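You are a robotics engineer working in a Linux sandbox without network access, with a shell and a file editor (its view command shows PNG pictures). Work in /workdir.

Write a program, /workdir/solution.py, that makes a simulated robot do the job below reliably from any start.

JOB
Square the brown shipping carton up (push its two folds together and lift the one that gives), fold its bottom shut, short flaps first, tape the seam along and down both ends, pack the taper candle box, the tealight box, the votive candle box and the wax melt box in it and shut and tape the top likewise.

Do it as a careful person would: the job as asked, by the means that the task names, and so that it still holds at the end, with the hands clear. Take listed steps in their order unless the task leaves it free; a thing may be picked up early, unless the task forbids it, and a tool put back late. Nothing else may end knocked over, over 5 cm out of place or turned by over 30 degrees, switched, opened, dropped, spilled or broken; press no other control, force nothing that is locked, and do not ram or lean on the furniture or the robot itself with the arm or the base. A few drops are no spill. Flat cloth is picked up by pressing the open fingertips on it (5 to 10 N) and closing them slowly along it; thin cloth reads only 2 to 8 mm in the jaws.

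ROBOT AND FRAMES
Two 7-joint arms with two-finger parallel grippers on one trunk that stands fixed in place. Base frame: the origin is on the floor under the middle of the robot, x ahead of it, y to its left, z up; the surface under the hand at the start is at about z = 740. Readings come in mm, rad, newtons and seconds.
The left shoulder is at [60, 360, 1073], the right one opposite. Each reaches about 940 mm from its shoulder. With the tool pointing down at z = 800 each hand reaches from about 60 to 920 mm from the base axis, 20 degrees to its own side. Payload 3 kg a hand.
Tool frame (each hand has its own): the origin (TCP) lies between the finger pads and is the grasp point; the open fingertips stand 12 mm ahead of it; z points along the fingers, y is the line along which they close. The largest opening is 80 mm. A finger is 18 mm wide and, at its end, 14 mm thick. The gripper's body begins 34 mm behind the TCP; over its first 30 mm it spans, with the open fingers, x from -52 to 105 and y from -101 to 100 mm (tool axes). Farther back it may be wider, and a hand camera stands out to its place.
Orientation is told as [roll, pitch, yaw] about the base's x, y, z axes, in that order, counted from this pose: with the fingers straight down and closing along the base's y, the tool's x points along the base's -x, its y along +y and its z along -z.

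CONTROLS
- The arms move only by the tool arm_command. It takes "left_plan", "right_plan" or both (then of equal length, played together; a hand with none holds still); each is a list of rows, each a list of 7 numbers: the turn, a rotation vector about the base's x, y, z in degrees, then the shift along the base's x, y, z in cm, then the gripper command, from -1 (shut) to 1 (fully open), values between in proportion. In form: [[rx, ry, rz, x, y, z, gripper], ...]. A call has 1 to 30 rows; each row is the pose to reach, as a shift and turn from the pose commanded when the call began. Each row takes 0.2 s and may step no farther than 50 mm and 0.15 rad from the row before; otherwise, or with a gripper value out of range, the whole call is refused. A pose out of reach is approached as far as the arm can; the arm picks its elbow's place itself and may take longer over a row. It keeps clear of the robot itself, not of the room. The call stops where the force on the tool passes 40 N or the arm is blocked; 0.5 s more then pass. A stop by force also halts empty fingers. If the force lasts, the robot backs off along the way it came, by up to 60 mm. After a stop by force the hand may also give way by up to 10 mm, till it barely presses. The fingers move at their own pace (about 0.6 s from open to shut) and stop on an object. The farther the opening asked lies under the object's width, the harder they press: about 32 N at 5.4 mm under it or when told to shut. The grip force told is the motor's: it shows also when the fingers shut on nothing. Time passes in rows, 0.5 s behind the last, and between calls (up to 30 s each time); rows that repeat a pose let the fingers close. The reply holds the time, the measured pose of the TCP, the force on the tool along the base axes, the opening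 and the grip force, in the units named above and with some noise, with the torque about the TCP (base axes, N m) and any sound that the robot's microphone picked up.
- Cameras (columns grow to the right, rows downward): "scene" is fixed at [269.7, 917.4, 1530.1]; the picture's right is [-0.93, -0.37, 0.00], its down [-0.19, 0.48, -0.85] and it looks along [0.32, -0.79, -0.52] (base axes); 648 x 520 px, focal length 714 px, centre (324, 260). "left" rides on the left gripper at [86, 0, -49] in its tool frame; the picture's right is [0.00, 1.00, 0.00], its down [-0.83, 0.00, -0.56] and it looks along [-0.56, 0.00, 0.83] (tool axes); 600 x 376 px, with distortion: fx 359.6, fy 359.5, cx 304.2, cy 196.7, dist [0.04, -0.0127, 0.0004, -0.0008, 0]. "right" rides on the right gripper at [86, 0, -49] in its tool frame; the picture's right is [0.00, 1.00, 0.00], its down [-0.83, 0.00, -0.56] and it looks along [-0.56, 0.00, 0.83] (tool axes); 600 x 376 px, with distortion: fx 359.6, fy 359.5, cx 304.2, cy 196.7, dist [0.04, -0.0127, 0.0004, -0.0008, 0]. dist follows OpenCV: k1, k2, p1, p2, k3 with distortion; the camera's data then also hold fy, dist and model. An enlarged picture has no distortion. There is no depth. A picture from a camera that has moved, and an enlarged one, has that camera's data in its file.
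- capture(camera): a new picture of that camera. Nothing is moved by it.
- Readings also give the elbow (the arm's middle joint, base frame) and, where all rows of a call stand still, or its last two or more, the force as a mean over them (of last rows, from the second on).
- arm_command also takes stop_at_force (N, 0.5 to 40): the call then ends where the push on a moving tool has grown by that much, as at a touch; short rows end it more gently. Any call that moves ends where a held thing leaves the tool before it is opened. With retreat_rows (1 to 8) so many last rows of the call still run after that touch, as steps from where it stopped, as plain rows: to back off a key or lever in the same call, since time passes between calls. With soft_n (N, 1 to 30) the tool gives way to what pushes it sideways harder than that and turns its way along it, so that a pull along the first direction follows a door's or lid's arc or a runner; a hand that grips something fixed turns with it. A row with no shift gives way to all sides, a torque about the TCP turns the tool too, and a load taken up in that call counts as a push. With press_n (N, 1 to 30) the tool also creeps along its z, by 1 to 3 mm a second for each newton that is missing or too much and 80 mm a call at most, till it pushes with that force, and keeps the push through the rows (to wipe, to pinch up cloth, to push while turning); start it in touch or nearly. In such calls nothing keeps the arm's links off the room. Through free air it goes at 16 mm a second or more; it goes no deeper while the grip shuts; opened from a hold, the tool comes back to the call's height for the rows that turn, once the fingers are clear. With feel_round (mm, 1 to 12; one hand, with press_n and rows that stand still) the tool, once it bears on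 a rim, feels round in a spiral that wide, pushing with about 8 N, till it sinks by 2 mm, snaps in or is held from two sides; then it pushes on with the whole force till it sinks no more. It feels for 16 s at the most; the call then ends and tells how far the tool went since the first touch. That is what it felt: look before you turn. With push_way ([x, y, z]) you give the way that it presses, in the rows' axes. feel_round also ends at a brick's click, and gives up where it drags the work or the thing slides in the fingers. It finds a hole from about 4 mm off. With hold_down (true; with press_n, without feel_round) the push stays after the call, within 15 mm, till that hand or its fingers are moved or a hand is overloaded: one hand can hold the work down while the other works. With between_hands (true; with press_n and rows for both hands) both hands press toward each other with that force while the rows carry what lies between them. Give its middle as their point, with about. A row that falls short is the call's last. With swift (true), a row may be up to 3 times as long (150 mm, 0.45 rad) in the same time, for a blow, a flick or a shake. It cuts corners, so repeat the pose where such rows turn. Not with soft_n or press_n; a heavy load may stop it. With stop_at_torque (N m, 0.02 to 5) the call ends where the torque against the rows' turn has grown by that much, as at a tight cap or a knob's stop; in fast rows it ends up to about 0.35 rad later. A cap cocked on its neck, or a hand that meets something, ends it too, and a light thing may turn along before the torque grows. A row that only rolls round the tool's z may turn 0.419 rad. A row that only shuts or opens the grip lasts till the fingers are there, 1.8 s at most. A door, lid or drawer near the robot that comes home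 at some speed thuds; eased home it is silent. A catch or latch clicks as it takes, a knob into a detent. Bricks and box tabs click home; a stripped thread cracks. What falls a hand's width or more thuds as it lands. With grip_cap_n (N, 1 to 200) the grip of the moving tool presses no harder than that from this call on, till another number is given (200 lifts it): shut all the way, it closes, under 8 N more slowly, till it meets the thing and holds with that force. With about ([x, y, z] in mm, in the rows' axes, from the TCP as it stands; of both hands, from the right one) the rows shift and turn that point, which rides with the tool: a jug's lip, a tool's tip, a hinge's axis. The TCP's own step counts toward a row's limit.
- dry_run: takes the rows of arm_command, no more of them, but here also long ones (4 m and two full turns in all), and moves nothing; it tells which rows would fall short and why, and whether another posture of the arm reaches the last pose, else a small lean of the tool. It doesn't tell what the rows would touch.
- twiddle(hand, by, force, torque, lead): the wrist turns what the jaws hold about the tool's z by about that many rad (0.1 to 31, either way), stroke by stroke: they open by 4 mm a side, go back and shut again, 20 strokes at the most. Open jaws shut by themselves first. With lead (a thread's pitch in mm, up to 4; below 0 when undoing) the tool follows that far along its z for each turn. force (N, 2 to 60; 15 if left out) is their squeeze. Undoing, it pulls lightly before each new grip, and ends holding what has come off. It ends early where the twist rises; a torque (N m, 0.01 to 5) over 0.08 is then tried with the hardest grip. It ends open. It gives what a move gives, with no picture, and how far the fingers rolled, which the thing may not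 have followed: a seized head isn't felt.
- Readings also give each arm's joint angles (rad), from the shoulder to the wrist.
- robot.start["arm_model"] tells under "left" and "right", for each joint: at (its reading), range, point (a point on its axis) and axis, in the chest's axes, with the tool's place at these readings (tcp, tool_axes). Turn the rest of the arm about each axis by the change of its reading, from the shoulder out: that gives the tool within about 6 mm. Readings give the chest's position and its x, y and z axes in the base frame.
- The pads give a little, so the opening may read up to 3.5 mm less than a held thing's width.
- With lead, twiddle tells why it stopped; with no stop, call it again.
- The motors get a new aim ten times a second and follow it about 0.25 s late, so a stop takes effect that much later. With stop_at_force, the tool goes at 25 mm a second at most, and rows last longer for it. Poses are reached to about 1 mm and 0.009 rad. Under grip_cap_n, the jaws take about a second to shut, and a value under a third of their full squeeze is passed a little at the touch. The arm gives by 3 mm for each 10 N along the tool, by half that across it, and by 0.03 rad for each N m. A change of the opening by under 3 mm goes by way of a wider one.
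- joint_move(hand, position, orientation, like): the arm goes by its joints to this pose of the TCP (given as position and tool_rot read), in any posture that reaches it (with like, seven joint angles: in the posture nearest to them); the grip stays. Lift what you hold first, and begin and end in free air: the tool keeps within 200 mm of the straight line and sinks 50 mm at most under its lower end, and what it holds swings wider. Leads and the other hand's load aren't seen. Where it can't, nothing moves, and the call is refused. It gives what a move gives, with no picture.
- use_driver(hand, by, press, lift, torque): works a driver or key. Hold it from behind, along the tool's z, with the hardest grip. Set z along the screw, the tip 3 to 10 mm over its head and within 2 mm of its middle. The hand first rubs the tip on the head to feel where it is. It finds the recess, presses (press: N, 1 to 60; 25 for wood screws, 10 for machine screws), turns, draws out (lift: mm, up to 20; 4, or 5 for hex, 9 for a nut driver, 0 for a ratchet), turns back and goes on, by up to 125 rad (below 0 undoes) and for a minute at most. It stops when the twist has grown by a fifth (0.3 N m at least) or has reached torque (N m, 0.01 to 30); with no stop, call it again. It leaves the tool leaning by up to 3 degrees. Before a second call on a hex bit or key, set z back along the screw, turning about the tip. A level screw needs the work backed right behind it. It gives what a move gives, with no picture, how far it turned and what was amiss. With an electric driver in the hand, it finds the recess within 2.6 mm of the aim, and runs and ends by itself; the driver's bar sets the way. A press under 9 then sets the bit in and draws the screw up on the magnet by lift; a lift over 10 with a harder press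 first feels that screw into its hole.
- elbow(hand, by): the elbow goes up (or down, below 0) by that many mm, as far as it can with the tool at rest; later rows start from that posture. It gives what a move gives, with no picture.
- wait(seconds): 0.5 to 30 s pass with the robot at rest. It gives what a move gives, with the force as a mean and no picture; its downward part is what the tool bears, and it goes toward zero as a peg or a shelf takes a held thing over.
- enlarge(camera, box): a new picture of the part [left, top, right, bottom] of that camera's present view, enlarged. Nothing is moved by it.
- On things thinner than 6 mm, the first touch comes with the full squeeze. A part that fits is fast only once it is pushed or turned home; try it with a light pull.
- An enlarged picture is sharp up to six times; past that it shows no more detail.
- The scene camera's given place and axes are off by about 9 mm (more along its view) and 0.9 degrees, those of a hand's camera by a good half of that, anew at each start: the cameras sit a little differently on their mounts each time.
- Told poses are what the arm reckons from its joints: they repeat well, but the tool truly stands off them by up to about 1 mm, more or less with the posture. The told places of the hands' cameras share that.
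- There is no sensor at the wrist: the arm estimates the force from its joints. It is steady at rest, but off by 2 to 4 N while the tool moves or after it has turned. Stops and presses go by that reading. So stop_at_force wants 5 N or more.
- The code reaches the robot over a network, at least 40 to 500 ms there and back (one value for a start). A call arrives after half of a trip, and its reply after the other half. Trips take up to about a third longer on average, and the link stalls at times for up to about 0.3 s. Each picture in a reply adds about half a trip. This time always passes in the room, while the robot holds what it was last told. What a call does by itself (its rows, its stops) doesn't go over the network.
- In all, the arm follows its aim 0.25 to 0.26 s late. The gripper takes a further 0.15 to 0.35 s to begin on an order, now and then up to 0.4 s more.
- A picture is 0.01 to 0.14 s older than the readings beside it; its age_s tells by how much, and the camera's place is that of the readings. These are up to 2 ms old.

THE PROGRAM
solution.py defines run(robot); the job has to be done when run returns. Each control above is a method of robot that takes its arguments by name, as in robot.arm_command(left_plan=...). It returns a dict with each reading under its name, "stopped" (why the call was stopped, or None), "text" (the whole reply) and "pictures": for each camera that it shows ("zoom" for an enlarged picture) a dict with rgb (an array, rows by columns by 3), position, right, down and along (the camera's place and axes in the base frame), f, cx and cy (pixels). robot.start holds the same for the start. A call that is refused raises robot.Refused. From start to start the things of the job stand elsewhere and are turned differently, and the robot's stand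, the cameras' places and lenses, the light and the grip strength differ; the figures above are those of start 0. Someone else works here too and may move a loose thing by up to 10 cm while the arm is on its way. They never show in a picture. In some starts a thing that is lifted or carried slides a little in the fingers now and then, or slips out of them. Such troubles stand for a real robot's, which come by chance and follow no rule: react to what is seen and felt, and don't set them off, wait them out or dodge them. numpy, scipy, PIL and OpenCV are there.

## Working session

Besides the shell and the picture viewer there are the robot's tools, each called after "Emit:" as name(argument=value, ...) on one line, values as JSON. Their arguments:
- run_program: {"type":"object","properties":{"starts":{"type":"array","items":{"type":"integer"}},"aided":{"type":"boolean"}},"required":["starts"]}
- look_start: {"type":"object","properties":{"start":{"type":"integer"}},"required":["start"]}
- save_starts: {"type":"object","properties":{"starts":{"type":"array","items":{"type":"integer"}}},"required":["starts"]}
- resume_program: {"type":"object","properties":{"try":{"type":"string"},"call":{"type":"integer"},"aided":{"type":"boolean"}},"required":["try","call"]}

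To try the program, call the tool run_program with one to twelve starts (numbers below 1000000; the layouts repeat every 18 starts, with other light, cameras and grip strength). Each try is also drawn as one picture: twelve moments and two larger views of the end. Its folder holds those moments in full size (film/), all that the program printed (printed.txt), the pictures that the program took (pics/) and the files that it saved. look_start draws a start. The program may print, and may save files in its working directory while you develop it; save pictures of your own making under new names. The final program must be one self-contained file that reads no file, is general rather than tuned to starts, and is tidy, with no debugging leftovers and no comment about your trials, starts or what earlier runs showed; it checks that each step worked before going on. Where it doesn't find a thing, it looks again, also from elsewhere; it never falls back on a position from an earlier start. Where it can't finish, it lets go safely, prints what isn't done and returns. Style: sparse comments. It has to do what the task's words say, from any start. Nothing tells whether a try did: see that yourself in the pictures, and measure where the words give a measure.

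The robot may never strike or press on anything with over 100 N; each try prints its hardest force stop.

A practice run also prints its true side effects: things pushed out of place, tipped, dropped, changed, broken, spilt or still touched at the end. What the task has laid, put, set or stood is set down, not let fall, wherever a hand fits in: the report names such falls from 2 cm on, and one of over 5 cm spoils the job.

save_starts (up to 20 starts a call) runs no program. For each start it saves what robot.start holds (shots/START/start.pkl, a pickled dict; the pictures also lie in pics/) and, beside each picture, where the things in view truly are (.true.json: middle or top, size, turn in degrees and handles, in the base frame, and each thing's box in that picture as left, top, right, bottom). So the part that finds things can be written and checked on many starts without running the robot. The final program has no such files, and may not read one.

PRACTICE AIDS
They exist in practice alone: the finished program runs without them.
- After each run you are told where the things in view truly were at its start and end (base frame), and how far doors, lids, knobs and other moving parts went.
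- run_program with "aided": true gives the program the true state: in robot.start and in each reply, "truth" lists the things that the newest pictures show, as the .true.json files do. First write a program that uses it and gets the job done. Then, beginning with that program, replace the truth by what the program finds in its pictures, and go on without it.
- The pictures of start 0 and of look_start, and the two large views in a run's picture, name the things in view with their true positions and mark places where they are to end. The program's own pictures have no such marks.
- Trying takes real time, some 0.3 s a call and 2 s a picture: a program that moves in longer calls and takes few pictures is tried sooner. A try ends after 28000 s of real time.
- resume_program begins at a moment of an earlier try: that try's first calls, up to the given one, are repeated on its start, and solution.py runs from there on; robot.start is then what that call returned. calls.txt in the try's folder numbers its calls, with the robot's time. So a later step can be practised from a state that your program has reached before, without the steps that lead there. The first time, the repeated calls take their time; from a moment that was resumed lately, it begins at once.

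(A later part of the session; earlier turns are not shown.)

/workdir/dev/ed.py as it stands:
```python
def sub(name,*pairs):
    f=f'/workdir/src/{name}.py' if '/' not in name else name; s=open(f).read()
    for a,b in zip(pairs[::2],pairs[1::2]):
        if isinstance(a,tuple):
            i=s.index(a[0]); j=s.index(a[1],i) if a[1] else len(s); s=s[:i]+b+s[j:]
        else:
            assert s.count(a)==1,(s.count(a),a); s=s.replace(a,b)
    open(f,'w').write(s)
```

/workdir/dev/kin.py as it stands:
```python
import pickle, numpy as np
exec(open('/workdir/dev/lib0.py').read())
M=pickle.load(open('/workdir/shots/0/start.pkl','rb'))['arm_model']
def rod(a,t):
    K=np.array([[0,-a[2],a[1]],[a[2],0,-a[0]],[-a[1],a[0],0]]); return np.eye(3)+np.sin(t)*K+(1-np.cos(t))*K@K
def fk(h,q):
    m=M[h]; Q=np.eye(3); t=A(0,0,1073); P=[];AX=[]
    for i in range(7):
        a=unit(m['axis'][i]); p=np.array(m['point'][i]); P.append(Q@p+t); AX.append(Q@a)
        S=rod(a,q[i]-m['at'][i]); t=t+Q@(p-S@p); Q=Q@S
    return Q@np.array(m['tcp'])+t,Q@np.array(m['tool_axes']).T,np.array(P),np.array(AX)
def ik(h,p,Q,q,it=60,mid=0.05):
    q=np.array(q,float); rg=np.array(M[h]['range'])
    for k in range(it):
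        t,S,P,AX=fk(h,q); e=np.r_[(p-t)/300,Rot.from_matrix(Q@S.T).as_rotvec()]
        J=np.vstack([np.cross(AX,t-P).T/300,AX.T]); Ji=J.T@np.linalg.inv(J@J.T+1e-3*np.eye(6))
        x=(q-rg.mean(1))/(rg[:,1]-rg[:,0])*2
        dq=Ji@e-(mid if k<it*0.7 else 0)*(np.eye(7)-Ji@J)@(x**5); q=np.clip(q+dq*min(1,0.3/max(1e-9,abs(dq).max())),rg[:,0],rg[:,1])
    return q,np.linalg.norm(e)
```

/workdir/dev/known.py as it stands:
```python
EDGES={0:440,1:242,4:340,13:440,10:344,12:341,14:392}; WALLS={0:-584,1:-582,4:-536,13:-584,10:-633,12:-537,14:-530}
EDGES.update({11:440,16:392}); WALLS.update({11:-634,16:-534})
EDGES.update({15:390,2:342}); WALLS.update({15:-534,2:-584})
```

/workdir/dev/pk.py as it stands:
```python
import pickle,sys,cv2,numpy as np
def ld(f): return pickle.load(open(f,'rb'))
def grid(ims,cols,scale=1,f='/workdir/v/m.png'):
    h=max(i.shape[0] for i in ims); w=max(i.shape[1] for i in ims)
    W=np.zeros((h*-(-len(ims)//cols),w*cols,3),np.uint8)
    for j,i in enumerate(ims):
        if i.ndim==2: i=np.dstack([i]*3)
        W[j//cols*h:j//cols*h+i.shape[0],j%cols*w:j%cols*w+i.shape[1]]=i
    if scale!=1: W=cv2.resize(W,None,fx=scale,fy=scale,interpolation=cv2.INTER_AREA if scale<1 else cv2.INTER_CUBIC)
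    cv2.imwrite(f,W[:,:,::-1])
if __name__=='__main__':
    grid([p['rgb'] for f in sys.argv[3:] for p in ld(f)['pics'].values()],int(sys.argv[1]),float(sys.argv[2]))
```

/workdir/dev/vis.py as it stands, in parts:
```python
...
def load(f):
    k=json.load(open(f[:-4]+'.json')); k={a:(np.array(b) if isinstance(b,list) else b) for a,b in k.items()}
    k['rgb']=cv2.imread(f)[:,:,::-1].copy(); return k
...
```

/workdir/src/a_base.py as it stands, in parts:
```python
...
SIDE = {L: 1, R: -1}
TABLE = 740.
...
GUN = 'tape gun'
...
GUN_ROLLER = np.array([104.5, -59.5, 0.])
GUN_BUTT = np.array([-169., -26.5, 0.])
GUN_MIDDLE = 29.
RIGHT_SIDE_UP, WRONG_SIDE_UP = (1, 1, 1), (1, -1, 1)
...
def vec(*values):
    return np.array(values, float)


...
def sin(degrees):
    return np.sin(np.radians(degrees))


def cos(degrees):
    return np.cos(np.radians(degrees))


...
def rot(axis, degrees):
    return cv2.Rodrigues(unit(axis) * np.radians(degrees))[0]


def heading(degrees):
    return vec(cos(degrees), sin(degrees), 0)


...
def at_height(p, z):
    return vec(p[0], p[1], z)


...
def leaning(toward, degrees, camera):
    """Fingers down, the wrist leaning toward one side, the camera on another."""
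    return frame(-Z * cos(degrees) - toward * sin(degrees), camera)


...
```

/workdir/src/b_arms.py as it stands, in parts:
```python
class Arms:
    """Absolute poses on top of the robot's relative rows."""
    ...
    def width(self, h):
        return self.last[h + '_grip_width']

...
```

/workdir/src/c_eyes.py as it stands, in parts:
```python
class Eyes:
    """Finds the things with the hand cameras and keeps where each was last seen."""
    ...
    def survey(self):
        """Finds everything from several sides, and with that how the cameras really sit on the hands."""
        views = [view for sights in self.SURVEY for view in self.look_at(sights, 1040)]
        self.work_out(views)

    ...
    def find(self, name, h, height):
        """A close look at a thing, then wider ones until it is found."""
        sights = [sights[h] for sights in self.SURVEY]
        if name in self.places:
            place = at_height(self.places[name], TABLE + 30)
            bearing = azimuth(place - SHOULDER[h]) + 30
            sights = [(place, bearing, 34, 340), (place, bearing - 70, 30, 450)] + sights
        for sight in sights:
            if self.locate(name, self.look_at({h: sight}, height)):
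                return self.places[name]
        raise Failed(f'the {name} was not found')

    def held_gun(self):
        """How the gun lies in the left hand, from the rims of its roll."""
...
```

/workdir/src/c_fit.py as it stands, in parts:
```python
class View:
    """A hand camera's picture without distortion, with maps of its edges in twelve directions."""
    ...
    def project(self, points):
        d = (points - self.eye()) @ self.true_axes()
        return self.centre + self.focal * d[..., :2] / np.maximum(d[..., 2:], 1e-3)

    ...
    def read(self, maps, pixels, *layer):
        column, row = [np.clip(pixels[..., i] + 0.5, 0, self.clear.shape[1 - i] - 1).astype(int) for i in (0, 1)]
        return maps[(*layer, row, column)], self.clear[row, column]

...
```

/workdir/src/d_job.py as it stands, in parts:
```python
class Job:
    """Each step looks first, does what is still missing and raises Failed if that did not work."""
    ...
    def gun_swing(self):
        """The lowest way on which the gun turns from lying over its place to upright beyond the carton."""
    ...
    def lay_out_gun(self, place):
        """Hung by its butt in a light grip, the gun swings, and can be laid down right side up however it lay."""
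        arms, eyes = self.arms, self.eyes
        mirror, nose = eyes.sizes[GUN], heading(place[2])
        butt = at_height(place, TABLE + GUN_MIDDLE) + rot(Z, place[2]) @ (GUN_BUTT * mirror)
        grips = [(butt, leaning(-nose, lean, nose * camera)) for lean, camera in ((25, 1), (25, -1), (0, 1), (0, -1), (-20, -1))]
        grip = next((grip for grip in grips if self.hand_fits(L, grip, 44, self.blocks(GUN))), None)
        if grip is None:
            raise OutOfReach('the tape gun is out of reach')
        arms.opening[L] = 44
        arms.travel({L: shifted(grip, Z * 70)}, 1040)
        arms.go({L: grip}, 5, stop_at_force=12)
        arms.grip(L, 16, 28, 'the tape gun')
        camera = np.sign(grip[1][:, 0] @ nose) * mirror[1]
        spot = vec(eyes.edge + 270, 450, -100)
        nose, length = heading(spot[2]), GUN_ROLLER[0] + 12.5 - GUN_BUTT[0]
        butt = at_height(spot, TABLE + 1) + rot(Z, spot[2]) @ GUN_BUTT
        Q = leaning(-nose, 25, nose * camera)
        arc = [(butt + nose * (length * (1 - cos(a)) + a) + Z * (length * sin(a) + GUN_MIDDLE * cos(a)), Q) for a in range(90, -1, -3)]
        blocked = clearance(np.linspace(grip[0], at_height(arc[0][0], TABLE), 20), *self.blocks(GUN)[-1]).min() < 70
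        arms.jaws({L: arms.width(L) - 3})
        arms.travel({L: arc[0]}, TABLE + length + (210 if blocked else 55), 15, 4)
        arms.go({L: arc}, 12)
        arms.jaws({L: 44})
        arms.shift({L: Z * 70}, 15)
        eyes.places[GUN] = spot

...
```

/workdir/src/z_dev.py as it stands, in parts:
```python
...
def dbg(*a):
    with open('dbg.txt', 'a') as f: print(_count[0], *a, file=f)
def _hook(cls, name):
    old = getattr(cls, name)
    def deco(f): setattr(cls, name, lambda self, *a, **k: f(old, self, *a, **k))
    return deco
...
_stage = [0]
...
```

```bash
cd /workdir && cat > dev/sw.py <<'E'
import glob,pickle,types,sys
K={}; exec(open('/workdir/dev/kin.py').read(),K)
exec(''.join(open(f'/workdir/src/{n}.py').read() for n in ('a_base','b_arms','c_fit','c_eyes','d_job')))
np.set_printoptions(precision=2,suppress=True,linewidth=200)
rg=np.array(K['M'][L]['range'])
def follow(way,q):
    qs=[];es=[]
    for p,Q in way: q,e=K['ik'](L,p,Q,q,25,0.02); qs.append(q); es.append(e)
    qs=np.array(qs); m=np.minimum(qs-rg[:,0],rg[:,1]-qs).min(0)
    return f'err {max(es):.3f} margin {m.min():.2f} j{m.argmin()+1} q6min {qs[:,5].min():.2f} q4min {qs[:,3].min():.2f} dq {abs(np.diff(qs,axis=0)).max():.2f}'
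for d in sorted(glob.glob('/workdir/runs/06[012]*')):
    for f in sorted(glob.glob(d+'/look_*held_gun.pkl'))[:1]:
        s=pickle.load(open(f,'rb')); J=Job.__new__(Job); J.arms=Arms.__new__(Arms); J.arms.wall=-600; J.eyes=Eyes(None,None); vars(J.eyes).update(s['eyes']); J.eyes.sizes[GUN]=RIGHT_SIDE_UP
        J.gun_hold=None; J.gun_home=J.eyes.places[GUN]; way=J.gun_swing()
        print(d[-11:],J.eyes.edge,J.gun_home.round(),[round(p[2]) for p,_ in way[::4]],round(max(np.linalg.norm(a[0]-b[0]) for a,b in zip(way,way[1:]))),follow(way,[0.39,0.9,-0.21,1.57,1,0.72,1.25]))
for edge in (240,445):
  for camera in (1,-1):
        spot = vec(edge + 270, 450, -100)
        nose, length = heading(spot[2]), GUN_ROLLER[0] + 12.5 - GUN_BUTT[0]
        butt = at_height(spot, TABLE + 1) + rot(Z, spot[2]) @ GUN_BUTT
        Q = leaning(-nose, 25, nose * camera)
        arc = [(butt + nose * (length * (1 - cos(a)) + a) + Z * (length * sin(a) + GUN_MIDDLE * cos(a)), Q) for a in range(90, -1, -3)]
        print(edge,camera,arc[0][0],arc[-1][0],follow(arc,[.3,.3,0,1.8,.5*camera,1,1.4*camera]))
E
python3 dev/sw.py; python3 dev/pk.py 4 0.6 runs/061_start1/look_007_survey.pkl runs/062_start2{0,1,3}/look_00*_survey.pkl
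```

```text
060_start13 440 [869. 188. -80.] [814, 814, 852, 1021, 1059, 1092, 1120, 1134, 1159] 128 err 0.000 margin 0.57 j2 q6min 0.96 q4min 0.94 dq 0.20
060_start14 392 [862. 264. -72.] [814, 814, 852, 906, 1044, 1082, 1110, 1125, 1159] 84 err 0.000 margin 0.62 j2 q6min 0.93 q4min 1.03 dq 0.13
060_start16 392 [821. 238. -80.] [814, 814, 852, 1011, 1054, 1087, 1115, 1130, 1159] 114 err 0.000 margin 0.76 j2 q6min 0.94 q4min 1.29 dq 0.18
/060_start4 340 [771. 237. -80.] [814, 814, 987, 1026, 1059, 1092, 1120, 1135, 1159] 148 err 0.000 margin 0.91 j2 q6min 0.85 q4min 1.56 dq 0.25
/061_start0 440 [903. 141. -79.] [814, 814, 852, 1006, 1054, 1087, 1115, 1130, 1159] 108 err 0.000 margin 0.50 j2 q6min 0.98 q4min 0.84 dq 0.17
/061_start1 240 [696. 187. -84.] [939, 989, 1007, 1031, 1059, 1092, 1125, 1140, 1159] 35 err 0.000 margin 0.88 j7 q6min 0.89 q4min 1.64 dq 0.10
061_start11 440 [895. 135. -63.] [814, 814, 972, 1026, 1059, 1092, 1120, 1134, 1159] 133 err 0.000 margin 0.44 j7 q6min 0.80 q4min 0.85 dq 0.22
061_start12 342 [771. 237. -80.] [814, 814, 997, 1031, 1059, 1092, 1120, 1135, 1159] 152 err 0.000 margin 0.92 j2 q6min 0.85 q4min 1.58 dq 0.26
062_start20 340 [769. 187. -81.] [814, 949, 1002, 1031, 1059, 1092, 1120, 1139, 1159] 135 err 0.000 margin 0.94 j7 q6min 0.82 q4min 1.58 dq 0.21
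062_start21 340 [782. 259. -84.] [814, 814, 977, 1026, 1059, 1092, 1120, 1134, 1159] 138 err 0.000 margin 0.87 j2 q6min 0.95 q4min 1.49 dq 0.23
062_start23 440 [869. 236. -80.] [814, 814, 852, 1011, 1054, 1087, 1115, 1130, 1159] 118 err 0.000 margin 0.55 j2 q6min 1.00 q4min 0.91 dq 0.18
062_start24 292 [701. 224. -75.] [939, 989, 1007, 1031, 1059, 1092, 1125, 1140, 1159] 40 err 0.000 margin 0.81 j7 q6min 0.81 q4min 1.64 dq 0.13
062_start25 290 [772. 242. -98.] [814, 814, 852, 1016, 1054, 1092, 1120, 1130, 1159] 114 err 0.000 margin 0.85 j2 q6min 0.93 q4min 1.44 dq 0.19
062_start26 342 [786. 104. -79.] [814, 984, 1007, 1031, 1059, 1092, 1125, 1140, 1159] 155 err 0.000 margin 0.73 j7 q6min 0.77 q4min 1.45 dq 0.25
062_start27 292 [787. 218. -82.] [814, 814, 992, 1026, 1059, 1092, 1120, 1135, 1159] 132 err 0.000 margin 0.87 j2 q6min 0.88 q4min 1.48 dq 0.23
062_start28 340 [770. 137. -80.] [814, 964, 1002, 1031, 1059, 1092, 1120, 1139, 1159] 150 err 0.000 margin 0.85 j7 q6min 0.77 q4min 1.57 dq 0.24
240 1 [ 447.96  250.75 1027.  ] [513.25 621.03 770.  ] err 0.000 margin 0.44 j4 q6min 0.95 q4min 2.02 dq 0.04
240 -1 [ 447.96  250.75 1027.  ] [513.25 621.03 770.  ] err 0.000 margin 0.44 j4 q6min 0.94 q4min 2.02 dq 0.04
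445 1 [ 652.96  250.75 1027.  ] [718.25 621.03 770.  ] err 0.000 margin 0.63 j2 q6min 1.12 q4min 1.12 dq 0.04
445 -1 [ 652.96  250.75 1027.  ] [718.25 621.03 770.  ] err 0.000 margin 0.65 j2 q6min 1.10 q4min 1.13 dq 0.04
```

```bash
cd /workdir && python3 - <<'E'
import json,cv2,numpy as np,glob,sys
sys.path.insert(0,'dev'); from pk import grid,ld
exec(''.join(open(f'/workdir/src/{n}.py').read() for n in ('a_base','b_arms','c_fit','c_eyes')))
ims=[]
for d in sorted(glob.glob('runs/06[012]*')):
    s=ld(sorted(glob.glob(d+'/look_*survey.pkl'))[0]); v=View(s['pics'][L],np.zeros(6)); im=v.rgb.copy()
    for y in (500,600,700,800):
        for x in (600,700,800):
            cv2.circle(im,tuple(int(np.clip(c,-9e3,9e3)) for c in v.project(vec(x,y,740))),4,(0,0,255) if y!=700 else (255,0,0),-1)
    ims.append(im)
grid(ims,4,0.5)
E
```

```text
(no output)
```

View /workdir/v/m.png

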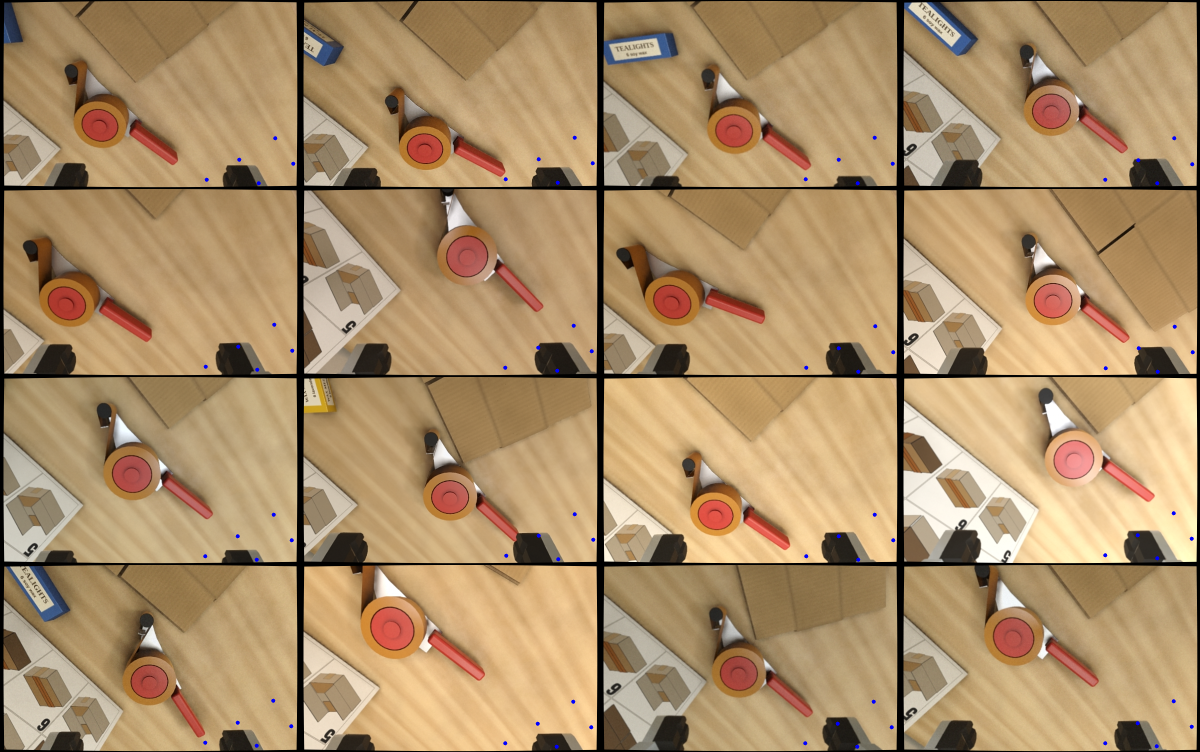

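```bash
cd /workdir && python3 - <<'E'
exec(open('dev/ed.py').read())
sub('d_job',"vec(eyes.edge + 270, 450, -100)","vec(eyes.edge + 290, 460, -100)")
sub('c_eyes',"        sights = [sights[h] for sights in self.SURVEY]\n","        sights = [sights[h] for sights in self.SURVEY] + [(vec(650, 480 * SIDE[h], TABLE), 0, 30, 520)]\n")
E
cat > dev/drop.py <<'E'
_drop = {}; _todo = {}
@_hook(Arms, '__init__')
def _(old, self, robot):
    old(self, robot)
    r = np.random.default_rng(int(robot.start['pictures']['scene']['rgb'].sum()))
    def some(*ranges): return int(r.integers(*ranges[r.integers(len(ranges))]))
    _todo.update({4: some((10, 45), (20, 58), (140, 230), (258, 285)), 10: some((10, 45), (20, 58), (140, 230), (258, 285))})
    for st in (6, 7, 8, 9):
        if r.random() < 0.6: _todo[st] = some((4, 9), (4, 9), (9, 17), *[(25, 50)] * (st > 7))
    dbg('drops', _todo)
@_hook(Arms, 'grip')
def _(old, self, h, *a):
    old(self, h, *a); _drop[h] = _todo.pop(_stage[0], None)
@_hook(Arms, 'play')
def _(old, self, rows, **o):
    for h in rows:
        if _drop.get(h) is not None and self.opening[h] == 0 and self.width(h) > 15:
            n = len(rows[h])
            if _drop[h] < n:
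                k = _drop.pop(h)
                if k: old(self, {a: r[:k] for a, r in rows.items()}, **o)
                old(self, {h: [self.aim[h]] * 5}, grip_cap_n=1)
                w = self.width(h); dbg('DROP at', self.aim[h][0], w)
                self.opening[h] = w + 12; old(self, {h: [self.aim[h]] * 4}, grip_cap_n=200)
                self.opening[h] = 0; old(self, {h: [self.aim[h]] * 4})
                self.last['stopped'] = 'dev drop'; return False
            _drop[h] -= n
    return old(self, rows, **o)
E
python3 dev/fake.py 0 1 11 8 2>&1 | tail -22 | cut -c1-200; ./mk fails=9 extra=dev/drop.py
```

```text
0: t 880 [537.  67.  21.] take_gun/l/far 4; return_gun/l/far 4; pack/r/far 5;
1: t 928 [469.   7.  16.] turn_over/l/wrist 5;
11: tea [ 901. -147.   48.]-> [ 851. -257.] 20  t 927 [537.  67.  21.] slide/r/far 3; take_gun/l/wrist 10; tape/l/wrist 10; return_gun/l/wrist 10; shut/l/wrist 9;
8: tap [ 462. -467.  -57.]-> [ 462. -437.] 0  wax [ 822. -453. -132.]-> [ 822. -403.] 0  t 969 [493.  37.  20.] turn_over/l/wrist 1;
```

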